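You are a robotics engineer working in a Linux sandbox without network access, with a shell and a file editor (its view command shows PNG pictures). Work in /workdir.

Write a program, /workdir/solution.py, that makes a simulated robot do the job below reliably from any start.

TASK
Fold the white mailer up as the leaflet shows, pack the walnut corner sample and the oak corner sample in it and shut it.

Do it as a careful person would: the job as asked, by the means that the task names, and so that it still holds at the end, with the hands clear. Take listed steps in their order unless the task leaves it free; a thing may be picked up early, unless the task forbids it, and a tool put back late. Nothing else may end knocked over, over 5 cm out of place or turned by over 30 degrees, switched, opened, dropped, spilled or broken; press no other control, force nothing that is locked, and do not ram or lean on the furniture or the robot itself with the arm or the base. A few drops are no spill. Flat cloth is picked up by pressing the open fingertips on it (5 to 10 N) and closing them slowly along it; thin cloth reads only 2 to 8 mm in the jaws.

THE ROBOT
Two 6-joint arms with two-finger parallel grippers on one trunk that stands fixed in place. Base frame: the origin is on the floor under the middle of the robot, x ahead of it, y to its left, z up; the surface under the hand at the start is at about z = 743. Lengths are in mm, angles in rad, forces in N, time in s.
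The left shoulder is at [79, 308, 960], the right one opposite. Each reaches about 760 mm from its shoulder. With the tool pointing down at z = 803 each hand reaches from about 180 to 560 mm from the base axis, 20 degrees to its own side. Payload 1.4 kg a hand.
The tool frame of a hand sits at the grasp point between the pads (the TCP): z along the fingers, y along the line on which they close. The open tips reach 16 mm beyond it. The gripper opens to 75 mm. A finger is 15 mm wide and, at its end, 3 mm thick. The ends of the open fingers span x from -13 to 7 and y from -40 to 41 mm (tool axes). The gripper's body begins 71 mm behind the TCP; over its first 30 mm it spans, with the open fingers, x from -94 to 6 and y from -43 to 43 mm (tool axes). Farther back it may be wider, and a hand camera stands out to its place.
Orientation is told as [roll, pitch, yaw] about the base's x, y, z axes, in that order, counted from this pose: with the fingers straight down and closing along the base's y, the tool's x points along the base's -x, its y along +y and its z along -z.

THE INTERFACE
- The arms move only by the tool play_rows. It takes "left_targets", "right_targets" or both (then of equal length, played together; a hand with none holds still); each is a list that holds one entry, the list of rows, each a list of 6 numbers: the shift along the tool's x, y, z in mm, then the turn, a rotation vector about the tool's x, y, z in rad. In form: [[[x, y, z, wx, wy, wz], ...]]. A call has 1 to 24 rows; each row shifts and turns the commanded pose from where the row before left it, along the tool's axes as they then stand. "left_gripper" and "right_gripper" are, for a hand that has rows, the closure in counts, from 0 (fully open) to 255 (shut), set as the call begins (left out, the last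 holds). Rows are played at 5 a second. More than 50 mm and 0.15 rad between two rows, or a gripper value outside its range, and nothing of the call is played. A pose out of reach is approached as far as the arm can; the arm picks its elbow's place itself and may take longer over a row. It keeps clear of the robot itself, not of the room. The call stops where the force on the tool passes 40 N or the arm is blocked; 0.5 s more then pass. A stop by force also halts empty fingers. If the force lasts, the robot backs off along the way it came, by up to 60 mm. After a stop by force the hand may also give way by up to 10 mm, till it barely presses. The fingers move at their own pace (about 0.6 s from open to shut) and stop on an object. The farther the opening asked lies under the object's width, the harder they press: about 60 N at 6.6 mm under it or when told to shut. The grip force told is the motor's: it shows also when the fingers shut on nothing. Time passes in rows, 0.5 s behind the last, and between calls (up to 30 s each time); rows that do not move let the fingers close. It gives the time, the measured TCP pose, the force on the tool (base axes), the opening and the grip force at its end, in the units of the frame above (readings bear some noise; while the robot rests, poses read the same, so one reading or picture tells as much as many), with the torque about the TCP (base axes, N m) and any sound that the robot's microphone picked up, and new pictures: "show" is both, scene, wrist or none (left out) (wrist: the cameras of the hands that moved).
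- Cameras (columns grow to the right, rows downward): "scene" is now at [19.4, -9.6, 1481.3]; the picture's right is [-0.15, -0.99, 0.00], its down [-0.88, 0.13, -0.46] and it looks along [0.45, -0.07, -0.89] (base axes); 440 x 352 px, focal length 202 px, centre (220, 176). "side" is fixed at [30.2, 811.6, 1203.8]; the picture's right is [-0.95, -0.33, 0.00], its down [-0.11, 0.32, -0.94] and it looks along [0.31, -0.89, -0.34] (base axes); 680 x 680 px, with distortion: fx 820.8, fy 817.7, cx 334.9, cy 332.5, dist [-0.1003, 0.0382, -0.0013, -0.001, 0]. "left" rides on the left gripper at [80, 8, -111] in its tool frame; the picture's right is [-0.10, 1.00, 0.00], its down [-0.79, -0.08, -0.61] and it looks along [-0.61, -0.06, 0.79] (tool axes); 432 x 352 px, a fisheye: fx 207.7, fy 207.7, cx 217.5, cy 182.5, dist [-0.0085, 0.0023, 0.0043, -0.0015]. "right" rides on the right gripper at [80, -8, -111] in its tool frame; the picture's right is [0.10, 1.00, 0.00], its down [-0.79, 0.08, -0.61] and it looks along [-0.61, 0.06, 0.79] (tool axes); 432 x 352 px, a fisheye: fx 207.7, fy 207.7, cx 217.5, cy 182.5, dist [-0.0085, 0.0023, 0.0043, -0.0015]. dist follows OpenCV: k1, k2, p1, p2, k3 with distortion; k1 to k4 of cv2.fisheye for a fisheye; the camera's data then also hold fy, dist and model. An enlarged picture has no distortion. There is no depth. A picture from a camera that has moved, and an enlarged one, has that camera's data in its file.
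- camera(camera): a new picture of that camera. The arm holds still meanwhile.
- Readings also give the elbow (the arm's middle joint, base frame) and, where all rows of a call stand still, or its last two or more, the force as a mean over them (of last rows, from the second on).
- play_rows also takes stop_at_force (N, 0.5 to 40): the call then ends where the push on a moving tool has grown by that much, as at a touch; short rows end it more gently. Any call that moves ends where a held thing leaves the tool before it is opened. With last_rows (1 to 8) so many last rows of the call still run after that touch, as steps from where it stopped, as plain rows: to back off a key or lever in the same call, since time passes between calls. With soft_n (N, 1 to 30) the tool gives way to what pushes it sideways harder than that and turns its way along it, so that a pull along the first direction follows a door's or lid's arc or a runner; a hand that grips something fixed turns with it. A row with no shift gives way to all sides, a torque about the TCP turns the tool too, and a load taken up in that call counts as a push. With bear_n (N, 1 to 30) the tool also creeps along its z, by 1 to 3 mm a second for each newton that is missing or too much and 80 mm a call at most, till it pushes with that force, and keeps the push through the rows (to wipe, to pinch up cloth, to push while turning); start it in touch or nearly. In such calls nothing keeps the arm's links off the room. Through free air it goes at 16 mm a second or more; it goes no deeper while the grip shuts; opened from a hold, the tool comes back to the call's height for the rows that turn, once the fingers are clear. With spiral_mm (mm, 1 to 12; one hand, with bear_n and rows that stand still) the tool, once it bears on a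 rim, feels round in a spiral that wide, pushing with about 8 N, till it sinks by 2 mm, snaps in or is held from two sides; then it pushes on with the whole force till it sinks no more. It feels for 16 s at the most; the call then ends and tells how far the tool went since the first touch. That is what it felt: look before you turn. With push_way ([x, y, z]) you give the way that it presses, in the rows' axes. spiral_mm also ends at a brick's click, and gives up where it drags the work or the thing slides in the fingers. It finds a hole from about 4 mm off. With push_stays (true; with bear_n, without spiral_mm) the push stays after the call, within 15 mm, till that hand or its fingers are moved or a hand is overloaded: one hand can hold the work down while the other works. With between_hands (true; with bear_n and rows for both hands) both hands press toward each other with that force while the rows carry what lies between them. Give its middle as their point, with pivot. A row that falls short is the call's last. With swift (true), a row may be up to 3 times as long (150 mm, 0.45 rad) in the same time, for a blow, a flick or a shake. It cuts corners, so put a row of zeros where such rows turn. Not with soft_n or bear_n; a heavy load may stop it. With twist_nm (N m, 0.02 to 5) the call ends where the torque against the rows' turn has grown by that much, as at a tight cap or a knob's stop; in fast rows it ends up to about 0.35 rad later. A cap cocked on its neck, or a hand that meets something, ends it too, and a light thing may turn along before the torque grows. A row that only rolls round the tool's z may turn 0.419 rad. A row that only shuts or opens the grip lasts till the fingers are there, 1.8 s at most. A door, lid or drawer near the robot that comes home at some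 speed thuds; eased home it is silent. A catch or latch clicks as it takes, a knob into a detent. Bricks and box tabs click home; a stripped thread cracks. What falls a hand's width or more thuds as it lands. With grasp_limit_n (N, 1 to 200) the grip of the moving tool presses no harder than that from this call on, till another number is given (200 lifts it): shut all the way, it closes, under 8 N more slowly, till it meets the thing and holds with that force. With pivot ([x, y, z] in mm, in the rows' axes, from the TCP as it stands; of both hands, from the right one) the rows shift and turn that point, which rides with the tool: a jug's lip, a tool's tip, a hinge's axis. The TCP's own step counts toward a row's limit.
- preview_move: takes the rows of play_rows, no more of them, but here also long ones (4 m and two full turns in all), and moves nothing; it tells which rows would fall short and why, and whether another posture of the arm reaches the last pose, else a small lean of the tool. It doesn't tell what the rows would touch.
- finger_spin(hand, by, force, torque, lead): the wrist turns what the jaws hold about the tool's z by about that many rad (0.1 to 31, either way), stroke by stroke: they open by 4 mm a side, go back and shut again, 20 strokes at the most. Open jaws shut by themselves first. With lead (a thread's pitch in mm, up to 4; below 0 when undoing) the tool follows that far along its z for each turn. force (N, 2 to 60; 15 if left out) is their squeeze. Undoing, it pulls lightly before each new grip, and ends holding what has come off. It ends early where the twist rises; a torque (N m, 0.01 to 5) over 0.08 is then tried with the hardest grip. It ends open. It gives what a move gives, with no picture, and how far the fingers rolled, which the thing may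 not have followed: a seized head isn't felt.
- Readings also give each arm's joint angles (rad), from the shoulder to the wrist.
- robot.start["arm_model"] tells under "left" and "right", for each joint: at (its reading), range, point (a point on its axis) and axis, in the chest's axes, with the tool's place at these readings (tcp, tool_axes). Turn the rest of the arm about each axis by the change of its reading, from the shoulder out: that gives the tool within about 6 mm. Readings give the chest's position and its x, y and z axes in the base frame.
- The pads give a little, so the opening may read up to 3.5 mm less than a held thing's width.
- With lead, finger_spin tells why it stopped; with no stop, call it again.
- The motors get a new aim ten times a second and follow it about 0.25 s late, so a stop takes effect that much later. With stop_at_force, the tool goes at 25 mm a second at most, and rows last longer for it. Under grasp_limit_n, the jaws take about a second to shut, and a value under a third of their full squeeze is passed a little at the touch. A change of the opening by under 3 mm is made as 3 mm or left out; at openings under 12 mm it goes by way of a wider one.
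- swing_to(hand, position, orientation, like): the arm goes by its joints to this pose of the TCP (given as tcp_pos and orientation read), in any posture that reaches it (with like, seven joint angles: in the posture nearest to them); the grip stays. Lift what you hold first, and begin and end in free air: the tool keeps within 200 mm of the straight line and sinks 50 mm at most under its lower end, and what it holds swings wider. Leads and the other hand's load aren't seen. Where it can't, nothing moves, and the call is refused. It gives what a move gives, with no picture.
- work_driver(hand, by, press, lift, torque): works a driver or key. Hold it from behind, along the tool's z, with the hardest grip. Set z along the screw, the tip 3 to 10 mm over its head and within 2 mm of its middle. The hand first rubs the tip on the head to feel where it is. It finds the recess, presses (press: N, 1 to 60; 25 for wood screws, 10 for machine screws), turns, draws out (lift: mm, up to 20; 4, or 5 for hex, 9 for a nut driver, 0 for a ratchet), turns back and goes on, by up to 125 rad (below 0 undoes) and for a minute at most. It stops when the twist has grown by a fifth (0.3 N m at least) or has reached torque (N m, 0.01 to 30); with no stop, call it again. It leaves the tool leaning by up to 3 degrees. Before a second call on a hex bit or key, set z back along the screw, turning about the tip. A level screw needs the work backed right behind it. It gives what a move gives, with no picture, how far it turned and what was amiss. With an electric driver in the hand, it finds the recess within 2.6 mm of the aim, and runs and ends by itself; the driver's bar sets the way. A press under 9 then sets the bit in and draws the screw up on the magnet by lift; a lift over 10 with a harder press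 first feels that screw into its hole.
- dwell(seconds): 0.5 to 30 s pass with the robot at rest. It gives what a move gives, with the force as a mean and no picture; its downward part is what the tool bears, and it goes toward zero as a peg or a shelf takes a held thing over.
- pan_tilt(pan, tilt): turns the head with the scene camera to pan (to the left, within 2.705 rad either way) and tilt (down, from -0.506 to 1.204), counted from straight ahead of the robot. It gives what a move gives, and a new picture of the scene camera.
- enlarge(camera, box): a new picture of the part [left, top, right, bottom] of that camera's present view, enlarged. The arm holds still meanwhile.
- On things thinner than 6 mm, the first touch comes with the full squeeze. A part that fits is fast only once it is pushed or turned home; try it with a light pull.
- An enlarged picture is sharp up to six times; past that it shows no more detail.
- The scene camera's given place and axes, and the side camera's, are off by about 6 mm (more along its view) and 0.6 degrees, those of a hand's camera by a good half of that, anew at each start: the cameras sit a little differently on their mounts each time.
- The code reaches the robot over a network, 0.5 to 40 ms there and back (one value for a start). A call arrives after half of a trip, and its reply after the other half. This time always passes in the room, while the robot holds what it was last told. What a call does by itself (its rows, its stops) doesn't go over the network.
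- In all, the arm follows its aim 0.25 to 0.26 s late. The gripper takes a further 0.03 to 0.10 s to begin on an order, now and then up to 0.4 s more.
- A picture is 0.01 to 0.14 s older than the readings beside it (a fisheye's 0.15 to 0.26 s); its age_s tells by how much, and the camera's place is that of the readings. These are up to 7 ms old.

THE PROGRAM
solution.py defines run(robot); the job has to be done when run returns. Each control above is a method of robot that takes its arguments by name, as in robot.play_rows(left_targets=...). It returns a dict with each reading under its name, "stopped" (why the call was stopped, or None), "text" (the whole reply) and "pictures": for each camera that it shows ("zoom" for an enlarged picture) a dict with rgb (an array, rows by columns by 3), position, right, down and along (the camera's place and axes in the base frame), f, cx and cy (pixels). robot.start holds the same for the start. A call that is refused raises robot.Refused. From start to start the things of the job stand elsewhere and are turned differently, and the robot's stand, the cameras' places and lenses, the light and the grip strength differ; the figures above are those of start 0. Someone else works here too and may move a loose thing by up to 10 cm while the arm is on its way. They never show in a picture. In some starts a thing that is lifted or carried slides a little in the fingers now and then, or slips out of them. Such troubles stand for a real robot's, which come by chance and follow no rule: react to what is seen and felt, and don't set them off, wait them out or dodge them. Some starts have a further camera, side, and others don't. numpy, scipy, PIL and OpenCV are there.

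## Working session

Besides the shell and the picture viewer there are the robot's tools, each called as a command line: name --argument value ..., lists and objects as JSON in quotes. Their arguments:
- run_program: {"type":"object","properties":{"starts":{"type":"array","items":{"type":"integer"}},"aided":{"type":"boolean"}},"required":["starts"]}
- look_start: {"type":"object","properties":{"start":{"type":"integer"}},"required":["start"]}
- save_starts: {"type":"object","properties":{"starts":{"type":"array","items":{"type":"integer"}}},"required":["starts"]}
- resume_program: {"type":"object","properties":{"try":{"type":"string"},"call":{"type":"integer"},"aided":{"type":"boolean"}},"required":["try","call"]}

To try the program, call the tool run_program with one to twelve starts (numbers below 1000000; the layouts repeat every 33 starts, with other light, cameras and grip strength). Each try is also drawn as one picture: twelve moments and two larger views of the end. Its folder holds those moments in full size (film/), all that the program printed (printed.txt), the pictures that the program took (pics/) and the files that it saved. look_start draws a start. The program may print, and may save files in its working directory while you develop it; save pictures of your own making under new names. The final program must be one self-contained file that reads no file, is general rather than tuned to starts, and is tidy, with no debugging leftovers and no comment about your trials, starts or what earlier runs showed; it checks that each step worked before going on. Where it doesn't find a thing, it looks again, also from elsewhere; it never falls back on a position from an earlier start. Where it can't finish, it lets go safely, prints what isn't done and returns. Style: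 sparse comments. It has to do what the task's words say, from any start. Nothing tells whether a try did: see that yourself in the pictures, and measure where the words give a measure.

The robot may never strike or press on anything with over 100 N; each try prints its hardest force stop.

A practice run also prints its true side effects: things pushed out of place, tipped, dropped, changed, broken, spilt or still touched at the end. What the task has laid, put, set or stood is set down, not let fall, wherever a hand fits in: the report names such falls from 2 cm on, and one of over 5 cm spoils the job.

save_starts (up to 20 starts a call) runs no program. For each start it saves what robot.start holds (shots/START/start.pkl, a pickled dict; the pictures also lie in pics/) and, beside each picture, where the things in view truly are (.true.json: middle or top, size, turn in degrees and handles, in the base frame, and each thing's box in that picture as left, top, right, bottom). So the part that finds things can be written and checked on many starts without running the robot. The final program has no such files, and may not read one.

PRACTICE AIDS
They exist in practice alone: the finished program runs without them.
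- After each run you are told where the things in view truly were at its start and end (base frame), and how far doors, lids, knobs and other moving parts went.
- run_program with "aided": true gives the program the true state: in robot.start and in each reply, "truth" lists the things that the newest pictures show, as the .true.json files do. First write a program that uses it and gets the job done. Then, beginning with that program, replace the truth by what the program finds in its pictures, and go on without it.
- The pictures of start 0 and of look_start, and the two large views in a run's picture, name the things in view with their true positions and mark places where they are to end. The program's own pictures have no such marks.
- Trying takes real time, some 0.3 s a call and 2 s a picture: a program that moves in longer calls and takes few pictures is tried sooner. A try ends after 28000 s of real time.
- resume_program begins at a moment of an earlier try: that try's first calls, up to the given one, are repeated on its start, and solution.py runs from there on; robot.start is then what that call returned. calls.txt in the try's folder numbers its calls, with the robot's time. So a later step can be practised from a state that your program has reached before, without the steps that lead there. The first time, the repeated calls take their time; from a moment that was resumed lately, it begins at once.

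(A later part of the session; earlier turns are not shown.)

run_program --starts '[463,464,467,468,470,471,473,474,475,477,478,485]'

```text
start 463: the program ran to its end; ended at 1266 s after 728 calls; force stops 1, the hardest at 40 N; side effects: none; picture: runs/167_start463/film.png
truly, at the start (base frame, mm): white mailer middle [389.0, 82.0, 748.0], turned -73.0 degrees; walnut corner sample middle [482.0, 456.0, 756.0], turned 146.0 degrees; white mailer inside top [393.0, 84.0, 749.0], turned -73.0 degrees; oak corner sample middle [506.0, -196.0, 756.0], turned 76.0 degrees; white mailer left outer wall middle [349.0, 217.0, 748.0], turned to 0.0 degrees (shut 90.0, open 0.0); white mailer left wall top middle [339.0, 250.0, 748.0], turned to -0.0 degrees (shut 90.0, open 0.0); white mailer left inner wall middle [329.0, 283.0, 748.0], turned to -0.0 degrees (shut 90.0, open 0.0); white mailer left front ear middle [258.0, 184.0, 748.0], turned to -0.0 degrees (shut 90.0, open 0.0); white mailer left back ear middle [443.0, 239.0, 748.0], turned to 0.0 degrees (shut 90.0, open 0.0); white mailer front wall middle [295.0, 55.0, 748.0], turned to 0.0 degrees (shut 90.0, open 0.0); white mailer back wall middle [483.0, 110.0, 748.0], turned to 0.0 degrees (shut 90.0, open 0.0); white mailer left lid wing middle [542.0, 254.0, 748.0], turned to 0.0 degrees (shut 90.0, open 0.0); white mailer lid middle [575.0, 138.0, 748.0], turned to -0.0 degrees (shut 90.0, open 0.0); packing work board middle [528.0, 19.0, 742.0], turned -73.0 degrees; white mailer right outer wall middle [429.0, -52.0, 748.0], turned to 0.0 degrees (shut 90.0, open 0.0); white mailer right front ear middle [335.0, -74.0, 748.0], turned to -0.0 degrees (shut 90.0, open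 0.0)
truly, at the end (base frame, mm): white mailer middle [408.0, 96.0, 748.0], turned -79.0 degrees; walnut corner sample middle [407.0, 116.0, 759.0], turned -170.0 degrees; white mailer inside top [412.0, 97.0, 749.0], turned -79.0 degrees; oak corner sample middle [416.0, 75.0, 759.0], turned 11.0 degrees; shirt mount middle [212.0, 703.0, 745.0], turned -76.0 degrees; white mailer left wall top middle [388.0, 200.0, 811.0], turned to 91.0 degrees (shut 90.0, open 0.0); white mailer left front ear middle [352.0, 192.0, 778.0], turned to 89.6 degrees (shut 90.0, open 0.0); white mailer left outer wall middle [388.0, 203.0, 779.0], turned to 89.6 degrees (shut 90.0, open 0.0); white mailer left inner wall middle [389.0, 196.0, 779.0], turned to 88.3 degrees (shut 90.0, open 0.0); white mailer left lid wing middle [390.0, 192.0, 785.0], turned to 89.9 degrees (shut 90.0, open 0.0); white mailer left back ear middle [424.0, 206.0, 778.0], turned to 89.6 degrees (shut 90.0, open 0.0)
truly, parts that move: white mailer left outer wall turns from 90 (shut) to 0 (open) degrees: 0 at the start, -0.1 to 90.9 on the way, 89.6 at the end; white mailer left wall top turns from 90 (shut) to 0 (open) degrees: -0 at the start, -0.4 to 94 on the way, 91 at the end; white mailer left inner wall turns from 90 (shut) to 0 (open) degrees: -0 at the start, -0 to 116 on the way, 88.3 at the end; white mailer left front ear turns from 90 (shut) to 0 (open) degrees: -0 at the start, -7.8 to 113.4 on the way, 89.6 at the end; white mailer left back ear turns from 90 (shut) to 0 (open) degrees: 0 at the start, -9.3 to 135.7 on the way, 89.6 at the end; white mailer front wall turns from 90 (shut) to 0 (open) degrees: 0 at the start, 0 to 138.6 on the way, 89.2 at the end; white mailer back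 wall turns from 90 (shut) to 0 (open) degrees: 0 at the start, 0 to 91.7 on the way, 90.6 at the end; white mailer left lid wing turns from 90 (shut) to 0 (open) degrees: 0 at the start, -8.6 to 172 on the way, 89.9 at the end
The mailer is folded up and shut, with both samples in it.

start 464: the program ran to its end; ended at 1184 s after 703 calls; force stops 0; side effects: none; picture: runs/167_start464/film.png
truly, at the start (base frame, mm): white mailer middle [434.0, -111.0, 754.0], turned -101.0 degrees; walnut corner sample middle [643.0, 77.0, 763.0], turned 129.0 degrees; white mailer inside top [438.0, -112.0, 756.0], turned -101.0 degrees; oak corner sample middle [422.0, -443.0, 763.0], turned -79.0 degrees; shirt mount middle [490.0, 530.0, 752.0], turned -98.0 degrees; white mailer right inner wall middle [393.0, -316.0, 754.0], turned to -0.0 degrees (shut 90.0, open 0.0); white mailer right wall top middle [399.0, -282.0, 754.0], turned to -0.0 degrees (shut 90.0, open 0.0); white mailer right front ear middle [313.0, -224.0, 754.0], turned to -0.0 degrees (shut 90.0, open 0.0); white mailer left inner wall middle [476.0, 94.0, 754.0], turned to -0.0 degrees (shut 90.0, open 0.0); white mailer right outer wall middle [406.0, -248.0, 754.0], turned to 0.0 degrees (shut 90.0, open 0.0); white mailer left front ear middle [366.0, 41.0, 754.0], turned to -0.0 degrees (shut 90.0, open 0.0); white mailer left wall top middle [469.0, 61.0, 754.0], turned to -0.0 degrees (shut 90.0, open 0.0); mailer leaflet middle [632.0, -564.0, 885.0], turned -101.0 degrees
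truly, at the end (base frame, mm): white mailer middle [434.0, -15.0, 754.0], turned -87.0 degrees; walnut corner sample middle [443.0, 3.0, 766.0], turned -177.0 degrees; white mailer inside top [438.0, -15.0, 756.0], turned -87.0 degrees; oak corner sample middle [440.0, -40.0, 766.0], turned 4.0 degrees; shirt mount middle [490.0, 530.0, 752.0], turned -98.0 degrees; white mailer left wall top middle [429.0, 90.0, 817.0], turned to 92.5 degrees (shut 90.0, open 0.0); white mailer left front ear middle [392.0, 88.0, 785.0], turned to 89.6 degrees (shut 90.0, open 0.0); white mailer left outer wall middle [429.0, 93.0, 786.0], turned to 89.6 degrees (shut 90.0, open 0.0); white mailer left inner wall middle [429.0, 86.0, 786.0], turned to 86.8 degrees (shut 90.0, open 0.0); white mailer left lid wing middle [430.0, 81.0, 791.0], turned to 90.1 degrees (shut 90.0, open 0.0); white mailer left back ear middle [465.0, 91.0, 784.0], turned to 89.6 degrees (shut 90.0, open 0.0); mailer leaflet middle [632.0, -564.0, 885.0], turned -101.0 degrees
truly, parts that move: white mailer right inner wall turns from 90 (shut) to 0 (open) degrees: -0 at the start, -0.2 to 111.4 on the way, 86.6 at the end; white mailer right wall top turns from 90 (shut) to 0 (open) degrees: -0 at the start, -0 to 99.5 on the way, 92.7 at the end; white mailer right front ear turns from 90 (shut) to 0 (open) degrees: -0 at the start, -5.6 to 157.5 on the way, 89.6 at the end; white mailer left inner wall turns from 90 (shut) to 0 (open) degrees: -0 at the start, -0 to 111.2 on the way, 86.8 at the end; white mailer right outer wall turns from 90 (shut) to 0 (open) degrees: 0 at the start, -0.1 to 90.4 on the way, 89.6 at the end; white mailer left front ear turns from 90 (shut) to 0 (open) degrees: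 -0 at the start, -5.6 to 113.5 on the way, 89.6 at the end; white mailer left wall top turns from 90 (shut) to 0 (open) degrees: -0 at the start, -0.2 to 98.2 on the way, 92.5 at the end; white mailer right back ear turns from 90 (shut) to 0 (open) degrees: 0 at the start, -7.6 to 164.7 on the way, 89.6 at the end
The mailer is folded up and shut, with both samples in it.

start 467: the program ran to its end; ended at 1204 s after 705 calls; force stops 0; side effects: none; picture: runs/167_start467/film.png
truly, at the start (base frame, mm): white mailer middle [391.0, 1.0, 760.0], turned -77.0 degrees; walnut corner sample middle [500.0, 333.0, 769.0], turned 121.0 degrees; white mailer inside top [395.0, 2.0, 762.0], turned -77.0 degrees; oak corner sample middle [569.0, -392.0, 769.0], turned -119.0 degrees; shirt mount middle [252.0, 638.0, 758.0], turned -80.0 degrees; white mailer left inner wall middle [344.0, 205.0, 760.0], turned to -0.0 degrees (shut 90.0, open 0.0); white mailer right inner wall middle [438.0, -203.0, 760.0], turned to -0.0 degrees (shut 90.0, open 0.0); white mailer right front ear middle [327.0, -152.0, 760.0], turned to -0.0 degrees (shut 90.0, open 0.0); white mailer left wall top middle [352.0, 171.0, 760.0], turned to -0.0 degrees (shut 90.0, open 0.0); white mailer right wall top middle [431.0, -170.0, 760.0], turned to -0.0 degrees (shut 90.0, open 0.0); white mailer left outer wall middle [360.0, 137.0, 760.0], turned to 0.0 degrees (shut 90.0, open 0.0); white mailer left front ear middle [267.0, 110.0, 760.0], turned to -0.0 degrees (shut 90.0, open 0.0); white mailer right outer wall middle [423.0, -136.0, 760.0], turned to 0.0 degrees (shut 90.0, open 0.0); white mailer left back ear middle [455.0, 154.0, 760.0], turned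 to 0.0 degrees (shut 90.0, open 0.0)
truly, at the end (base frame, mm): white mailer middle [409.0, 15.0, 760.0], turned -88.0 degrees; walnut corner sample middle [413.0, 0.0, 772.0], turned 91.0 degrees; white mailer inside top [413.0, 15.0, 762.0], turned -88.0 degrees; oak corner sample middle [413.0, 42.0, 772.0], turned -90.0 degrees; shirt mount middle [252.0, 638.0, 758.0], turned -80.0 degrees; white mailer left wall top middle [405.0, 120.0, 823.0], turned to 92.5 degrees (shut 90.0, open 0.0); white mailer left front ear middle [368.0, 119.0, 791.0], turned to 89.6 degrees (shut 90.0, open 0.0); white mailer left outer wall middle [405.0, 123.0, 792.0], turned to 89.6 degrees (shut 90.0, open 0.0); white mailer left inner wall middle [405.0, 116.0, 792.0], turned to 86.9 degrees (shut 90.0, open 0.0); white mailer left lid wing middle [406.0, 112.0, 797.0], turned to 90.6 degrees (shut 90.0, open 0.0); white mailer right wall top middle [412.0, -90.0, 823.0], turned to 91.8 degrees (shut 90.0, open 0.0); white mailer right front ear middle [375.0, -91.0, 791.0], turned to 89.6 degrees (shut 90.0, open 0.0); white mailer left back ear middle [442.0, 121.0, 790.0], turned to 89.6 degrees (shut 90.0, open 0.0); white mailer right outer wall middle [413.0, -94.0, 792.0], turned to 89.6 degrees (shut 90.0, open 0.0); white mailer right inner wall middle [412.0, -86.0, 792.0], turned to 87.5 degrees (shut 90.0, open 0.0); white mailer right lid wing middle [412.0, -82.0, 797.0], turned to 90.7 degrees (shut 90.0, open 0.0)
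truly, parts that move: white mailer left inner wall turns from 90 (shut) to 0 (open) degrees: -0 at the start, -0 to 113.7 on the way, 86.9 at the end; white mailer right inner wall turns from 90 (shut) to 0 (open) degrees: -0 at the start, -0 to 112.8 on the way, 87.5 at the end; white mailer right front ear turns from 90 (shut) to 0 (open) degrees: -0 at the start, -6.2 to 152.1 on the way, 89.6 at the end; white mailer left wall top turns from 90 (shut) to 0 (open) degrees: -0 at the start, -0.1 to 98.1 on the way, 92.5 at the end; white mailer right wall top turns from 90 (shut) to 0 (open) degrees: -0 at the start, -0 to 99.6 on the way, 91.8 at the end; white mailer left outer wall turns from 90 (shut) to 0 (open) degrees: 0 at the start, -0.1 to 90.5 on the way, 89.6 at the end; white mailer left front ear turns from 90 (shut) to 0 (open) degrees: -0 at the start, -6.2 to 114.7 on the way, 89.6 at the end; white mailer right outer wall turns from 90 (shut) to 0 (open) degrees: 0 at the start, -0.1 to 90.5 on the way, 89.6 at the end
The mailer is folded up and shut, with both samples in it.

start 468: the program ran to its end; ended at 1163 s after 681 calls; force stops 0; side effects: none; picture: runs/167_start468/film.png
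truly, at the start (base frame, mm): white mailer middle [435.0, 68.0, 749.0], turned -78.0 degrees; walnut corner sample middle [651.0, 472.0, 758.0], turned -16.0 degrees; white mailer inside top [439.0, 69.0, 751.0], turned -78.0 degrees; oak corner sample middle [603.0, -327.0, 758.0], turned -133.0 degrees; shirt mount middle [300.0, 739.0, 747.0], turned -78.0 degrees; white mailer left inner wall middle [392.0, 272.0, 749.0], turned to -0.0 degrees (shut 90.0, open 0.0); white mailer left wall top middle [399.0, 239.0, 749.0], turned to -0.0 degrees (shut 90.0, open 0.0); white mailer right inner wall middle [478.0, -137.0, 749.0], turned to -0.0 degrees (shut 90.0, open 0.0); white mailer right front ear middle [368.0, -84.0, 749.0], turned to -0.0 degrees (shut 90.0, open 0.0); white mailer left outer wall middle [406.0, 205.0, 749.0], turned to 0.0 degrees (shut 90.0, open 0.0); white mailer right wall top middle [471.0, -103.0, 749.0], turned to -0.0 degrees (shut 90.0, open 0.0); white mailer left front ear middle [313.0, 180.0, 749.0], turned to -0.0 degrees (shut 90.0, open 0.0)
truly, at the end (base frame, mm): white mailer middle [427.0, 72.0, 749.0], turned -83.0 degrees; walnut corner sample middle [432.0, 53.0, 761.0], turned 6.0 degrees; white mailer inside top [431.0, 72.0, 751.0], turned -83.0 degrees; oak corner sample middle [430.0, 95.0, 761.0], turned -172.0 degrees; shirt mount middle [300.0, 739.0, 747.0], turned -78.0 degrees; white mailer left wall top middle [415.0, 176.0, 812.0], turned to 92.7 degrees (shut 90.0, open 0.0); white mailer left front ear middle [378.0, 172.0, 780.0], turned to 89.6 degrees (shut 90.0, open 0.0); white mailer left outer wall middle [414.0, 179.0, 781.0], turned to 89.6 degrees (shut 90.0, open 0.0); white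 mailer left inner wall middle [415.0, 172.0, 781.0], turned to 86.7 degrees (shut 90.0, open 0.0); white mailer left lid wing middle [416.0, 168.0, 786.0], turned to 90.0 degrees (shut 90.0, open 0.0); white mailer left back ear middle [451.0, 180.0, 779.0], turned to 89.6 degrees (shut 90.0, open 0.0); white mailer right front ear middle [403.0, -37.0, 780.0], turned to 89.6 degrees (shut 90.0, open 0.0); white mailer right wall top middle [440.0, -33.0, 812.0], turned to 91.1 degrees (shut 90.0, open 0.0); white mailer right outer wall middle [440.0, -36.0, 781.0], turned to 89.6 degrees (shut 90.0, open 0.0); white mailer right inner wall middle [439.0, -29.0, 781.0], turned to 88.3 degrees (shut 90.0, open 0.0); white mailer right lid wing middle [439.0, -24.0, 786.0], turned to 92.6 degrees (shut 90.0, open 0.0)
truly, parts that move: white mailer left inner wall turns from 90 (shut) to 0 (open) degrees: -0 at the start, -0 to 113.6 on the way, 86.7 at the end; white mailer left wall top turns from 90 (shut) to 0 (open) degrees: -0 at the start, -0 to 99.6 on the way, 92.7 at the end; white mailer right inner wall turns from 90 (shut) to 0 (open) degrees: -0 at the start, -0 to 112.8 on the way, 88.3 at the end; white mailer right front ear turns from 90 (shut) to 0 (open) degrees: -0 at the start, -7.4 to 151 on the way, 89.6 at the end; white mailer left outer wall turns from 90 (shut) to 0 (open) degrees: 0 at the start, -0.1 to 90.4 on the way, 89.6 at the end; white mailer right wall top turns from 90 (shut) to 0 (open) degrees: -0 at the start, -0.4 to 98.3 on the way, 91.1 at the end; white mailer left front ear turns from 90 (shut) to 0 (open) degrees: -0 at the start, -7.4 to 113.4 on the way, 89.6 at the end; white mailer right outer wall turns from 90 (shut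) to 0 (open) degrees: 0 at the start, -0.1 to 90.4 on the way, 89.6 at the end
The mailer is folded up and shut, with both samples in it.

start 470: the program ran to its end; ended at 1236 s after 745 calls; force stops 0; side effects: none; picture: runs/167_start470/film.png
truly, at the start (base frame, mm): white mailer middle [394.0, -156.0, 749.0], turned -101.0 degrees; walnut corner sample middle [677.0, 39.0, 758.0], turned 31.0 degrees; white mailer inside top [397.0, -157.0, 751.0], turned -101.0 degrees; oak corner sample middle [368.0, -464.0, 758.0], turned 120.0 degrees; white mailer right inner wall middle [353.0, -361.0, 749.0], turned to -0.0 degrees (shut 90.0, open 0.0); white mailer right wall top middle [360.0, -327.0, 749.0], turned to -0.0 degrees (shut 90.0, open 0.0); white mailer right front ear middle [272.0, -269.0, 749.0], turned to -0.0 degrees (shut 90.0, open 0.0); white mailer right outer wall middle [366.0, -293.0, 749.0], turned to 0.0 degrees (shut 90.0, open 0.0); shirt mount middle [520.0, 488.0, 747.0], turned -99.0 degrees; white mailer right back ear middle [462.0, -307.0, 749.0], turned to 0.0 degrees (shut 90.0, open 0.0); white mailer front wall middle [298.0, -137.0, 749.0], turned to 0.0 degrees (shut 90.0, open 0.0); packing work board middle [487.0, -276.0, 743.0], turned -101.0 degrees; white mailer back wall middle [490.0, -175.0, 749.0], turned to 0.0 degrees (shut 90.0, open 0.0); white mailer right lid wing middle [562.0, -312.0, 749.0], turned to 0.0 degrees (shut 90.0, open 0.0); white mailer left inner wall middle [434.0, 49.0, 749.0], turned to -0.0 degrees (shut 90.0, open 0.0); white mailer lid middle [584.0, -194.0, 749.0], turned to -0.0 degrees (shut 90.0, open 0.0)
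truly, at the end (base frame, mm): white mailer middle [413.0, 4.0, 749.0], turned -88.0 degrees; walnut corner sample middle [417.0, -17.0, 761.0], turned 1.0 degrees; white mailer inside top [417.0, 4.0, 751.0], turned -88.0 degrees; oak corner sample middle [425.0, 26.0, 761.0], turned -178.0 degrees; white mailer left wall top middle [410.0, 109.0, 812.0], turned to 91.1 degrees (shut 90.0, open 0.0); white mailer left front ear middle [373.0, 108.0, 780.0], turned to 89.6 degrees (shut 90.0, open 0.0); shirt mount middle [520.0, 488.0, 747.0], turned -99.0 degrees; white mailer left outer wall middle [410.0, 113.0, 781.0], turned to 89.6 degrees (shut 90.0, open 0.0); white mailer left inner wall middle [410.0, 105.0, 781.0], turned to 88.3 degrees (shut 90.0, open 0.0); white mailer left lid wing middle [410.0, 101.0, 786.0], turned to 90.3 degrees (shut 90.0, open 0.0); mailer leaflet middle [593.0, -608.0, 880.0], turned -101.0 degrees; white mailer left back ear middle [446.0, 110.0, 779.0], turned to 89.6 degrees (shut 90.0, open 0.0); packing work board middle [488.0, -276.0, 743.0], turned -101.0 degrees; white mailer front wall middle [346.0, 2.0, 780.0], turned to 89.2 degrees (shut 90.0, open 0.0); white mailer tuck flap middle [349.0, 2.0, 779.0], turned to 88.1 degrees (shut 90.0, open 0.0); white mailer lid middle [414.0, 4.0, 810.0], turned to 91.5 degrees (shut 90.0, open 0.0)
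truly, parts that move: white mailer right inner wall turns from 90 (shut) to 0 (open) degrees: -0 at the start, -0 to 114.9 on the way, 86.7 at the end; white mailer right wall top turns from 90 (shut) to 0 (open) degrees: -0 at the start, -0.4 to 98.5 on the way, 92.7 at the end; white mailer right front ear turns from 90 (shut) to 0 (open) degrees: -0 at the start, -6.6 to 155.6 on the way, 89.6 at the end; white mailer right outer wall turns from 90 (shut) to 0 (open) degrees: 0 at the start, -0.1 to 90.4 on the way, 89.6 at the end; white mailer right back ear turns from 90 (shut) to 0 (open) degrees: 0 at the start, -7.3 to 165.2 on the way, 89.6 at the end; white mailer front wall turns from 90 (shut) to 0 (open) degrees: 0 at the start, 0 to 138 on the way, 89.2 at the end; white mailer back wall turns from 90 (shut) to 0 (open) degrees: 0 at the start, 0 to 91.2 on the way, 90.6 at the end; white mailer right lid wing turns from 90 (shut) to 0 (open) degrees: 0 at the start, 0 to 172 on the way, 90.3 at the end
The mailer is folded up and shut, with both samples in it.

start 471: the program ran to its end; ended at 1224 s after 713 calls; force stops 0; side effects: none; picture: runs/167_start471/film.png
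truly, at the start (base frame, mm): white mailer middle [388.0, -179.0, 747.0], turned -107.0 degrees; walnut corner sample middle [680.0, -23.0, 756.0], turned -30.0 degrees; white mailer inside top [391.0, -181.0, 749.0], turned -107.0 degrees; oak corner sample middle [428.0, -482.0, 756.0], turned 68.0 degrees; white mailer right inner wall middle [326.0, -379.0, 747.0], turned to -0.0 degrees (shut 90.0, open 0.0); shirt mount middle [556.0, 440.0, 745.0], turned -104.0 degrees; white mailer right wall top middle [336.0, -347.0, 747.0], turned to -0.0 degrees (shut 90.0, open 0.0); white mailer right front ear middle [255.0, -280.0, 747.0], turned to -0.0 degrees (shut 90.0, open 0.0); white mailer right outer wall middle [346.0, -313.0, 747.0], turned to 0.0 degrees (shut 90.0, open 0.0); mailer leaflet middle [539.0, -650.0, 878.0], turned -107.0 degrees; white mailer right back ear middle [440.0, -337.0, 747.0], turned to 0.0 degrees (shut 90.0, open 0.0); white mailer left inner wall middle [449.0, 20.0, 747.0], turned to -0.0 degrees (shut 90.0, open 0.0); white mailer left front ear middle [335.0, -22.0, 747.0], turned to -0.0 degrees (shut 90.0, open 0.0); white mailer left wall top middle [439.0, -12.0, 747.0], turned to -0.0 degrees (shut 90.0, open 0.0)
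truly, at the end (base frame, mm): white mailer middle [411.0, -87.0, 747.0], turned -94.0 degrees; walnut corner sample middle [415.0, -109.0, 759.0], turned -3.0 degrees; white mailer inside top [415.0, -87.0, 749.0], turned -94.0 degrees; oak corner sample middle [418.0, -66.0, 759.0], turned 176.0 degrees; mailer leaflet middle [539.0, -650.0, 878.0], turned -107.0 degrees; shirt mount middle [556.0, 440.0, 745.0], turned -104.0 degrees; packing work board middle [469.0, -309.0, 741.0], turned -107.0 degrees; white mailer right wall top middle [404.0, -192.0, 810.0], turned to 92.7 degrees (shut 90.0, open 0.0); white mailer left wall top middle [419.0, 18.0, 810.0], turned to 91.4 degrees (shut 90.0, open 0.0); white mailer left front ear middle [382.0, 21.0, 778.0], turned to 89.6 degrees (shut 90.0, open 0.0); white mailer right outer wall middle [403.0, -195.0, 779.0], turned to 89.6 degrees (shut 90.0, open 0.0); white mailer left outer wall middle [419.0, 21.0, 779.0], turned to 89.6 degrees (shut 90.0, open 0.0); white mailer right inner wall middle [404.0, -188.0, 779.0], turned to 86.6 degrees (shut 90.0, open 0.0); white mailer right lid wing middle [405.0, -183.0, 784.0], turned to 90.8 degrees (shut 90.0, open 0.0); white mailer left inner wall middle [418.0, 14.0, 779.0], turned to 88.0 degrees (shut 90.0, open 0.0); white mailer left lid wing middle [418.0, 10.0, 784.0], turned to 90.2 degrees (shut 90.0, open 0.0)
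truly, parts that move: white mailer right inner wall turns from 90 (shut) to 0 (open) degrees: -0 at the start, -0 to 114.1 on the way, 86.6 at the end; white mailer right wall top turns from 90 (shut) to 0 (open) degrees: -0 at the start, -0.2 to 98.8 on the way, 92.7 at the end; white mailer right front ear turns from 90 (shut) to 0 (open) degrees: -0 at the start, -5.6 to 151.3 on the way, 89.6 at the end; white mailer right outer wall turns from 90 (shut) to 0 (open) degrees: 0 at the start, -0.1 to 90.5 on the way, 89.6 at the end; white mailer right back ear turns from 90 (shut) to 0 (open) degrees: 0 at the start, -7.4 to 170.7 on the way, 89.6 at the end; white mailer left inner wall turns from 90 (shut) to 0 (open) degrees: -0 at the start, -0 to 118.1 on the way, 88 at the end; white mailer left front ear turns from 90 (shut) to 0 (open) degrees: -0 at the start, -5.6 to 113.2 on the way, 89.6 at the end; white mailer left wall top turns from 90 (shut) to 0 (open) degrees: -0 at the start, -0.2 to 98.3 on the way, 91.4 at the end
The mailer is folded up and shut, with both samples in it.

start 473: the program ran to its end; ended at 1270 s after 760 calls; force stops 0; side effects: none; picture: runs/167_start473/film.png
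truly, at the start (base frame, mm): white mailer middle [345.0, -38.0, 743.0], turned -95.0 degrees; walnut corner sample middle [519.0, 238.0, 751.0], turned -71.0 degrees; white mailer inside top [349.0, -38.0, 744.0], turned -95.0 degrees; oak corner sample middle [381.0, -440.0, 751.0], turned -103.0 degrees; white mailer right outer wall middle [333.0, -177.0, 743.0], turned to 0.0 degrees (shut 90.0, open 0.0); white mailer right front ear middle [237.0, -164.0, 743.0], turned to -0.0 degrees (shut 90.0, open 0.0); white mailer right wall top middle [330.0, -212.0, 743.0], turned to -0.0 degrees (shut 90.0, open 0.0); white mailer right inner wall middle [327.0, -246.0, 743.0], turned to -0.0 degrees (shut 90.0, open 0.0); shirt mount middle [443.0, 605.0, 740.0], turned -98.0 degrees; white mailer right back ear middle [430.0, -181.0, 743.0], turned to 0.0 degrees (shut 90.0, open 0.0); white mailer front wall middle [248.0, -29.0, 743.0], turned to 0.0 degrees (shut 90.0, open 0.0); packing work board middle [451.0, -148.0, 737.0], turned -95.0 degrees; white mailer back wall middle [443.0, -47.0, 743.0], turned to 0.0 degrees (shut 90.0, open 0.0); white mailer right lid wing middle [530.0, -175.0, 743.0], turned to 0.0 degrees (shut 90.0, open 0.0); white mailer lid middle [539.0, -55.0, 743.0], turned to -0.0 degrees (shut 90.0, open 0.0); white mailer left front ear middle [260.0, 105.0, 743.0], turned to -0.0 degrees (shut 90.0, open 0.0)
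truly, at the end (base frame, mm): white mailer middle [388.0, -22.0, 743.0], turned -92.0 degrees; walnut corner sample middle [394.0, -44.0, 754.0], turned 88.0 degrees; white mailer inside top [392.0, -23.0, 744.0], turned -92.0 degrees; oak corner sample middle [394.0, -3.0, 754.0], turned -92.0 degrees; shirt mount middle [443.0, 605.0, 740.0], turned -98.0 degrees; mailer leaflet middle [592.0, -466.0, 874.0], turned -95.0 degrees; white mailer left wall top middle [392.0, 83.0, 806.0], turned to 92.6 degrees (shut 90.0, open 0.0); white mailer left front ear middle [355.0, 84.0, 773.0], turned to 89.6 degrees (shut 90.0, open 0.0); white mailer right wall top middle [385.0, -128.0, 806.0], turned to 92.2 degrees (shut 90.0, open 0.0); white mailer left outer wall middle [392.0, 86.0, 774.0], turned to 89.6 degrees (shut 90.0, open 0.0); white mailer right front ear middle [348.0, -126.0, 773.0], turned to 89.6 degrees (shut 90.0, open 0.0); white mailer left inner wall middle [391.0, 79.0, 774.0], turned to 86.8 degrees (shut 90.0, open 0.0); white mailer left lid wing middle [391.0, 74.0, 780.0], turned to 90.1 degrees (shut 90.0, open 0.0); white mailer right outer wall middle [384.0, -131.0, 774.0], turned to 89.6 degrees (shut 90.0, open 0.0); white mailer right inner wall middle [385.0, -124.0, 774.0], turned to 87.2 degrees (shut 90.0, open 0.0); white mailer right lid wing middle [385.0, -119.0, 780.0], turned to 91.1 degrees (shut 90.0, open 0.0)
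truly, parts that move: white mailer right outer wall turns from 90 (shut) to 0 (open) degrees: 0 at the start, -0.1 to 90.5 on the way, 89.6 at the end; white mailer right front ear turns from 90 (shut) to 0 (open) degrees: -0 at the start, -6.7 to 155.1 on the way, 89.6 at the end; white mailer right wall top turns from 90 (shut) to 0 (open) degrees: -0 at the start, -0 to 99.7 on the way, 92.2 at the end; white mailer right inner wall turns from 90 (shut) to 0 (open) degrees: -0 at the start, -0 to 113.1 on the way, 87.2 at the end; white mailer right back ear turns from 90 (shut) to 0 (open) degrees: 0 at the start, -9.2 to 165.6 on the way, 89.6 at the end; white mailer front wall turns from 90 (shut) to 0 (open) degrees: 0 at the start, 0 to 138.1 on the way, 89.2 at the end; white mailer back wall turns from 90 (shut) to 0 (open) degrees: 0 at the start, 0 to 91.6 on the way, 90.6 at the end; white mailer right lid wing turns from 90 (shut) to 0 (open) degrees: 0 at the start, 0 to 172 on the way, 91.1 at the end
The mailer is folded up and shut, with both samples in it.

start 474: the program ran to its end; ended at 1972 s after 1159 calls; force stops 0; side effects: none; picture: runs/167_start474/film.png
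truly, at the start (base frame, mm): white mailer middle [361.0, -45.0, 745.0], turned -99.0 degrees; walnut corner sample middle [703.0, 227.0, 754.0], turned 133.0 degrees; white mailer inside top [365.0, -45.0, 747.0], turned -99.0 degrees; oak corner sample middle [362.0, -364.0, 754.0], turned -70.0 degrees; white mailer right wall top middle [333.0, -217.0, 745.0], turned to -0.0 degrees (shut 90.0, open 0.0); white mailer right outer wall middle [339.0, -183.0, 745.0], turned to 0.0 degrees (shut 90.0, open 0.0); white mailer right inner wall middle [328.0, -251.0, 745.0], turned to -0.0 degrees (shut 90.0, open 0.0); white mailer right front ear middle [244.0, -162.0, 745.0], turned to -0.0 degrees (shut 90.0, open 0.0); white mailer right back ear middle [435.0, -193.0, 745.0], turned to 0.0 degrees (shut 90.0, open 0.0); packing work board middle [459.0, -162.0, 739.0], turned -99.0 degrees; white mailer front wall middle [265.0, -29.0, 745.0], turned to 0.0 degrees (shut 90.0, open 0.0); white mailer back wall middle [458.0, -60.0, 745.0], turned to 0.0 degrees (shut 90.0, open 0.0); white mailer right lid wing middle [535.0, -195.0, 745.0], turned to 0.0 degrees (shut 90.0, open 0.0); white mailer lid middle [553.0, -76.0, 745.0], turned to -0.0 degrees (shut 90.0, open 0.0); white mailer left inner wall middle [395.0, 162.0, 745.0], turned to -0.0 degrees (shut 90.0, open 0.0); white mailer left outer wall middle [384.0, 94.0, 745.0], turned to 0.0 degrees (shut 90.0, open 0.0)
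truly, at the end (base frame, mm): white mailer middle [321.0, -59.0, 745.0], turned -98.0 degrees; walnut corner sample middle [703.0, 226.0, 754.0], turned 133.0 degrees; white mailer inside top [325.0, -60.0, 747.0], turned -98.0 degrees; oak corner sample middle [386.0, -457.0, 754.0], turned -90.0 degrees; white mailer right inner wall middle [293.0, -265.0, 754.0], turned to 14.1 degrees (shut 90.0, open 0.0); white mailer right wall top middle [298.0, -232.0, 746.0], turned to 0.4 degrees (shut 90.0, open 0.0); white mailer right lid wing middle [415.0, -194.0, 867.0], turned to 1.0 degrees (shut 90.0, open 0.0); white mailer right outer wall middle [302.0, -198.0, 745.0], turned to 0.3 degrees (shut 90.0, open 0.0); mailer leaflet middle [576.0, -491.0, 876.0], turned -99.0 degrees; white mailer right front ear middle [264.0, -165.0, 779.0], turned to 76.0 degrees (shut 90.0, open 0.0); white mailer left wall top middle [342.0, 90.0, 796.0], turned to 21.2 degrees (shut 90.0, open 0.0); white mailer right back ear middle [358.0, -168.0, 785.0], turned to 95.1 degrees (shut 90.0, open 0.0); white mailer left inner wall middle [339.0, 64.0, 814.0], turned to 81.5 degrees (shut 90.0, open 0.0); white mailer left front ear middle [295.0, 56.0, 779.0], turned to 80.0 degrees (shut 90.0, open 0.0); white mailer left outer wall middle [339.0, 69.0, 769.0], turned to 48.9 degrees (shut 90.0, open 0.0); shirt mount middle [507.0, 641.0, 743.0], turned -99.0 degrees
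truly, parts that move: white mailer right wall top turns from 90 (shut) to 0 (open) degrees: -0 at the start, -0 to 6.6 on the way, 0.4 at the end; white mailer right outer wall turns from 90 (shut) to 0 (open) degrees: 0 at the start, -0.1 to 2.7 on the way, 0.3 at the end; white mailer right inner wall turns from 90 (shut) to 0 (open) degrees: -0 at the start, -0.1 to 40 on the way, 14.1 at the end; white mailer right front ear turns from 90 (shut) to 0 (open) degrees: -0 at the start, -5.8 to 139.6 on the way, 76 at the end; white mailer right back ear turns from 90 (shut) to 0 (open) degrees: 0 at the start, -9.3 to 164.5 on the way, 95.1 at the end; white mailer front wall turns from 90 (shut) to 0 (open) degrees: 0 at the start, 0 to 137.6 on the way, 81.7 at the end; white mailer back wall turns from 90 (shut) to 0 (open) degrees: 0 at the start, 0 to 92 on the way, 66.8 at the end; white mailer right lid wing turns from 90 (shut) to 0 (open) degrees: 0 at the start, 0 to 6.3 on the way, 1 at the end
Stopped: could not lock the left side. Not done: folding the mailer up; packing the samples; shutting the mailer

start 475: the program ran to its end; ended at 1261 s after 756 calls; force stops 1, the hardest at 40 N; side effects: none; picture: runs/167_start475/film.png
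truly, at the start (base frame, mm): white mailer middle [356.0, -58.0, 741.0], turned -87.0 degrees; walnut corner sample middle [615.0, 225.0, 749.0], turned 23.0 degrees; white mailer inside top [360.0, -58.0, 742.0], turned -87.0 degrees; oak corner sample middle [417.0, -401.0, 749.0], turned -123.0 degrees; shirt mount middle [350.0, 597.0, 738.0], turned -87.0 degrees; white mailer right inner wall middle [369.0, -267.0, 741.0], turned to -0.0 degrees (shut 90.0, open 0.0); white mailer left inner wall middle [344.0, 151.0, 741.0], turned to -0.0 degrees (shut 90.0, open 0.0); white mailer right wall top middle [367.0, -233.0, 741.0], turned to -0.0 degrees (shut 90.0, open 0.0); mailer leaflet middle [664.0, -445.0, 872.0], turned -87.0 degrees; white mailer left wall top middle [346.0, 117.0, 741.0], turned to -0.0 degrees (shut 90.0, open 0.0); shirt chart middle [715.0, 667.0, 863.0], turned -87.0 degrees; white mailer right front ear middle [268.0, -198.0, 741.0], turned to -0.0 degrees (shut 90.0, open 0.0); white mailer right outer wall middle [365.0, -198.0, 741.0], turned to 0.0 degrees (shut 90.0, open 0.0); white mailer left outer wall middle [348.0, 82.0, 741.0], turned to 0.0 degrees (shut 90.0, open 0.0)
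truly, at the end (base frame, mm): white mailer middle [407.0, 5.0, 741.0], turned -89.0 degrees; walnut corner sample middle [413.0, -18.0, 752.0], turned 94.0 degrees; white mailer inside top [411.0, 5.0, 742.0], turned -89.0 degrees; oak corner sample middle [413.0, 24.0, 752.0], turned -88.0 degrees; shirt mount middle [350.0, 597.0, 738.0], turned -87.0 degrees; white mailer left wall top middle [404.0, 110.0, 804.0], turned to 92.6 degrees (shut 90.0, open 0.0); white mailer left front ear middle [367.0, 109.0, 771.0], turned to 89.6 degrees (shut 90.0, open 0.0); white mailer left outer wall middle [404.0, 113.0, 772.0], turned to 89.6 degrees (shut 90.0, open 0.0); white mailer left inner wall middle [404.0, 106.0, 772.0], turned to 86.7 degrees (shut 90.0, open 0.0); white mailer left lid wing middle [405.0, 102.0, 778.0], turned to 89.1 degrees (shut 90.0, open 0.0); white mailer left back ear middle [440.0, 111.0, 771.0], turned to 89.6 degrees (shut 90.0, open 0.0); mailer leaflet middle [664.0, -445.0, 872.0], turned -87.0 degrees
truly, parts that move: white mailer right inner wall turns from 90 (shut) to 0 (open) degrees: -0 at the start, -0 to 113.7 on the way, 86.7 at the end; white mailer left inner wall turns from 90 (shut) to 0 (open) degrees: -0 at the start, -0 to 113.8 on the way, 86.7 at the end; white mailer right wall top turns from 90 (shut) to 0 (open) degrees: -0 at the start, -0 to 99.6 on the way, 92.6 at the end; white mailer left wall top turns from 90 (shut) to 0 (open) degrees: -0 at the start, -0 to 98.2 on the way, 92.6 at the end; white mailer right front ear turns from 90 (shut) to 0 (open) degrees: -0 at the start, -6.8 to 160.5 on the way, 89.6 at the end; white mailer right outer wall turns from 90 (shut) to 0 (open) degrees: 0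 at the start, -0.1 to 90.4 on the way, 89.6 at the end; white mailer left outer wall turns from 90 (shut) to 0 (open) degrees: 0 at the start, -0.1 to 90.5 on the way, 89.6 at the end; white mailer left front ear turns from 90 (shut) to 0 (open) degrees: -0 at the start, -6.8 to 114.4 on the way, 89.6 at the end
The mailer is folded up and shut, with both samples in it.

start 477: the program ran to its end; ended at 1041 s after 607 calls; force stops 0; side effects: none; picture: runs/167_start477/film.png
truly, at the start (base frame, mm): white mailer middle [369.0, 23.0, 758.0], turned -88.0 degrees; walnut corner sample middle [553.0, 374.0, 766.0], turned -133.0 degrees; white mailer inside top [373.0, 23.0, 759.0], turned -88.0 degrees; oak corner sample middle [460.0, -357.0, 766.0], turned 8.0 degrees; white mailer right front ear middle [278.0, -116.0, 758.0], turned to -0.0 degrees (shut 90.0, open 0.0); white mailer right outer wall middle [375.0, -117.0, 758.0], turned to 0.0 degrees (shut 90.0, open 0.0); white mailer right wall top middle [376.0, -152.0, 758.0], turned to -0.0 degrees (shut 90.0, open 0.0); white mailer right inner wall middle [377.0, -186.0, 758.0], turned to -0.0 degrees (shut 90.0, open 0.0); white mailer front wall middle [271.0, 19.0, 758.0], turned to 0.0 degrees (shut 90.0, open 0.0); white mailer right back ear middle [471.0, -108.0, 758.0], turned to 0.0 degrees (shut 90.0, open 0.0); packing work board middle [488.0, -72.0, 752.0], turned -88.0 degrees; white mailer back wall middle [467.0, 27.0, 758.0], turned to 0.0 degrees (shut 90.0, open 0.0); white mailer left inner wall middle [360.0, 232.0, 758.0], turned to -0.0 degrees (shut 90.0, open 0.0); shirt mount middle [381.0, 673.0, 755.0], turned -87.0 degrees; white mailer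 left wall top middle [362.0, 198.0, 758.0], turned to -0.0 degrees (shut 90.0, open 0.0); white mailer right lid wing middle [570.0, -89.0, 758.0], turned to 0.0 degrees (shut 90.0, open 0.0)
truly, at the end (base frame, mm): white mailer middle [392.0, 21.0, 758.0], turned -88.0 degrees; walnut corner sample middle [399.0, 45.0, 769.0], turned -177.0 degrees; white mailer inside top [396.0, 21.0, 759.0], turned -88.0 degrees; oak corner sample middle [396.0, -2.0, 769.0], turned 2.0 degrees; shirt mount middle [381.0, 673.0, 755.0], turned -87.0 degrees; white mailer left wall top middle [387.0, 126.0, 821.0], turned to 92.5 degrees (shut 90.0, open 0.0); white mailer left front ear middle [350.0, 125.0, 788.0], turned to 89.6 degrees (shut 90.0, open 0.0); white mailer right wall top middle [396.0, -84.0, 821.0], turned to 91.9 degrees (shut 90.0, open 0.0); white mailer right front ear middle [359.0, -86.0, 788.0], turned to 89.6 degrees (shut 90.0, open 0.0); white mailer left outer wall middle [387.0, 129.0, 789.0], turned to 89.6 degrees (shut 90.0, open 0.0); white mailer left inner wall middle [387.0, 122.0, 789.0], turned to 86.8 degrees (shut 90.0, open 0.0); white mailer left lid wing middle [388.0, 118.0, 795.0], turned to 90.6 degrees (shut 90.0, open 0.0); white mailer right outer wall middle [396.0, -87.0, 789.0], turned to 89.6 degrees (shut 90.0, open 0.0); white mailer right inner wall middle [396.0, -80.0, 789.0], turned to 87.5 degrees (shut 90.0, open 0.0); white mailer right lid wing middle [396.0, -76.0, 795.0], turned to 89.1 degrees (shut 90.0, open 0.0); white mailer left back ear middle [424.0, 128.0, 788.0], turned to 89.6 degrees (shut 90.0, open 0.0)
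truly, parts that move: white mailer right front ear turns from 90 (shut) to 0 (open) degrees: -0 at the start, -5.4 to 150.4 on the way, 89.6 at the end; white mailer right outer wall turns from 90 (shut) to 0 (open) degrees: 0 at the start, -0.1 to 90.5 on the way, 89.6 at the end; white mailer right wall top turns from 90 (shut) to 0 (open) degrees: -0 at the start, -0 to 98.7 on the way, 91.9 at the end; white mailer right inner wall turns from 90 (shut) to 0 (open) degrees: -0 at the start, -0 to 107.6 on the way, 87.5 at the end; white mailer front wall turns from 90 (shut) to 0 (open) degrees: 0 at the start, 0 to 137.4 on the way, 89.2 at the end; white mailer right back ear turns from 90 (shut) to 0 (open) degrees: 0 at the start, -6.8 to 170.6 on the way, 89.6 at the end; white mailer back wall turns from 90 (shut) to 0 (open) degrees: 0 at the start, 0 to 91.3 on the way, 90.6 at the end; white mailer left inner wall turns from 90 (shut) to 0 (open) degrees: -0 at the start, -0 to 114 on the way, 86.8 at the end
The mailer is folded up and shut, with both samples in it.

start 478: the program ran to its end; ended at 1264 s after 757 calls; force stops 0; side effects: none; picture: runs/167_start478/film.png
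truly, at the start (base frame, mm): white mailer middle [332.0, 10.0, 746.0], turned -74.0 degrees; walnut corner sample middle [512.0, 373.0, 754.0], turned 2.0 degrees; white mailer inside top [336.0, 11.0, 747.0], turned -74.0 degrees; oak corner sample middle [510.0, -295.0, 754.0], turned 146.0 degrees; white mailer right front ear middle [276.0, -147.0, 746.0], turned to -0.0 degrees (shut 90.0, open 0.0); white mailer right outer wall middle [371.0, -125.0, 746.0], turned to 0.0 degrees (shut 90.0, open 0.0); white mailer right wall top middle [380.0, -158.0, 746.0], turned to -0.0 degrees (shut 90.0, open 0.0); white mailer right inner wall middle [390.0, -191.0, 746.0], turned to -0.0 degrees (shut 90.0, open 0.0); white mailer front wall middle [238.0, -17.0, 746.0], turned to 0.0 degrees (shut 90.0, open 0.0); white mailer right back ear middle [462.0, -93.0, 746.0], turned to 0.0 degrees (shut 90.0, open 0.0); packing work board middle [470.0, -55.0, 740.0], turned -74.0 degrees; white mailer back wall middle [426.0, 37.0, 746.0], turned to 0.0 degrees (shut 90.0, open 0.0); shirt mount middle [196.0, 695.0, 743.0], turned -78.0 degrees; white mailer left front ear middle [202.0, 113.0, 746.0], turned to -0.0 degrees (shut 90.0, open 0.0); white mailer right lid wing middle [554.0, -52.0, 746.0], turned to 0.0 degrees (shut 90.0, open 0.0); white mailer left outer wall middle [293.0, 144.0, 746.0], turned to 0.0 degrees (shut 90.0, open 0.0)
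truly, at the end (base frame, mm): white mailer middle [400.0, 57.0, 746.0], turned -84.0 degrees; walnut corner sample middle [406.0, 38.0, 757.0], turned 9.0 degrees; white mailer inside top [404.0, 58.0, 747.0], turned -84.0 degrees; oak corner sample middle [406.0, 79.0, 757.0], turned -173.0 degrees; shirt mount middle [196.0, 695.0, 743.0], turned -78.0 degrees; white mailer left wall top middle [390.0, 162.0, 809.0], turned to 92.3 degrees (shut 90.0, open 0.0); white mailer left front ear middle [353.0, 158.0, 777.0], turned to 89.6 degrees (shut 90.0, open 0.0); white mailer left outer wall middle [389.0, 165.0, 778.0], turned to 89.6 degrees (shut 90.0, open 0.0); white mailer left inner wall middle [390.0, 158.0, 778.0], turned to 87.0 degrees (shut 90.0, open 0.0); white mailer left lid wing middle [391.0, 153.0, 783.0], turned to 91.4 degrees (shut 90.0, open 0.0); white mailer left back ear middle [426.0, 166.0, 776.0], turned to 89.6 degrees (shut 90.0, open 0.0)
truly, parts that move: white mailer right front ear turns from 90 (shut) to 0 (open) degrees: -0 at the start, -7.9 to 162.2 on the way, 89.6 at the end; white mailer right outer wall turns from 90 (shut) to 0 (open) degrees: 0 at the start, -0.1 to 90.5 on the way, 89.6 at the end; white mailer right wall top turns from 90 (shut) to 0 (open) degrees: -0 at the start, -0 to 98.8 on the way, 92.5 at the end; white mailer right inner wall turns from 90 (shut) to 0 (open) degrees: -0 at the start, -0 to 112.9 on the way, 86.8 at the end; white mailer front wall turns from 90 (shut) to 0 (open) degrees: 0 at the start, 0 to 138.6 on the way, 89.2 at the end; white mailer right back ear turns from 90 (shut) to 0 (open) degrees: 0 at the start, -8.9 to 161.5 on the way, 89.6 at the end; white mailer back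 wall turns from 90 (shut) to 0 (open) degrees: 0 at the start, 0 to 91.6 on the way, 90.6 at the end; white mailer left front ear turns from 90 (shut) to 0 (open) degrees: -0 at the start, -7.9 to 113.8 on the way, 89.6 at the end
The mailer is folded up and shut, with both samples in it.

start 485: the program ran to its end; ended at 1342 s after 819 calls; force stops 1, the hardest at 40 N; side effects: none; picture: runs/167_start485/film.png
truly, at the start (base frame, mm): white mailer middle [437.0, -105.0, 745.0], turned 16.0 degrees; walnut corner sample middle [615.0, 252.0, 754.0], turned -164.0 degrees; white mailer inside top [436.0, -101.0, 747.0], turned 16.0 degrees; oak corner sample middle [455.0, -456.0, 754.0], turned -176.0 degrees; white mailer left front ear middle [333.0, -235.0, 745.0], turned to -0.0 degrees (shut 90.0, open 0.0); white mailer left outer wall middle [302.0, -143.0, 745.0], turned to 0.0 degrees (shut 90.0, open 0.0); white mailer left wall top middle [268.0, -152.0, 745.0], turned to -0.0 degrees (shut 90.0, open 0.0); white mailer left inner wall middle [235.0, -161.0, 745.0], turned to -0.0 degrees (shut 90.0, open 0.0); white mailer front wall middle [463.0, -199.0, 745.0], turned to 0.0 degrees (shut 90.0, open 0.0); packing work board middle [453.0, -161.0, 739.0], turned -88.0 degrees; white mailer left back ear middle [281.0, -48.0, 745.0], turned to 0.0 degrees (shut 90.0, open 0.0); shirt mount middle [370.0, 592.0, 743.0], turned -91.0 degrees; white mailer back wall middle [410.0, -10.0, 745.0], turned to -0.0 degrees (shut 90.0, open 0.0); white mailer tuck flap middle [360.0, 172.0, 745.0], turned to -0.0 degrees (shut 90.0, open 0.0); white mailer right front ear middle [593.0, -162.0, 745.0], turned to -0.0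 degrees (shut 90.0, open 0.0); white mailer left lid wing middle [268.0, 51.0, 745.0], turned to 0.0 degrees (shut 90.0, open 0.0)
truly, at the end (base frame, mm): white mailer middle [393.0, -10.0, 745.0], turned -92.0 degrees; walnut corner sample middle [393.0, 10.0, 757.0], turned -92.0 degrees; white mailer inside top [397.0, -10.0, 747.0], turned -92.0 degrees; oak corner sample middle [390.0, -31.0, 757.0], turned 89.0 degrees; shirt mount middle [370.0, 592.0, 743.0], turned -91.0 degrees; white mailer left wall top middle [396.0, 95.0, 808.0], turned to 91.9 degrees (shut 90.0, open 0.0); white mailer left front ear middle [359.0, 96.0, 776.0], turned to 89.6 degrees (shut 90.0, open 0.0); white mailer left outer wall middle [396.0, 98.0, 777.0], turned to 89.6 degrees (shut 90.0, open 0.0); white mailer left inner wall middle [396.0, 91.0, 777.0], turned to 87.5 degrees (shut 90.0, open 0.0); white mailer left lid wing middle [396.0, 87.0, 783.0], turned to 89.8 degrees (shut 90.0, open 0.0); white mailer left back ear middle [432.0, 94.0, 775.0], turned to 89.6 degrees (shut 90.0, open 0.0); mailer leaflet middle [632.0, -459.0, 877.0], turned -88.0 degrees
truly, parts that move: white mailer left front ear turns from 90 (shut) to 0 (open) degrees: -0 at the start, -7.6 to 113.5 on the way, 89.6 at the end; white mailer left outer wall turns from 90 (shut) to 0 (open) degrees: 0 at the start, -0.1 to 90.5 on the way, 89.6 at the end; white mailer left wall top turns from 90 (shut) to 0 (open) degrees: -0 at the start, -0.6 to 99 on the way, 91.9 at the end; white mailer left inner wall turns from 90 (shut) to 0 (open) degrees: -0 at the start, -0 to 114.7 on the way, 87.5 at the end; white mailer front wall turns from 90 (shut) to 0 (open) degrees: 0 at the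 start, 0 to 138.5 on the way, 89.2 at the end; white mailer left back ear turns from 90 (shut) to 0 (open) degrees: 0 at the start, -10 to 134.4 on the way, 89.6 at the end; white mailer back wall turns from 90 (shut) to 0 (open) degrees: -0 at the start, -0 to 91.4 on the way, 90.6 at the end; white mailer tuck flap turns from 90 (shut) to 0 (open) degrees: -0 at the start, -0.4 to 121.8 on the way, 88.1 at the end
The mailer is folded up and shut, with both samples in it.
```

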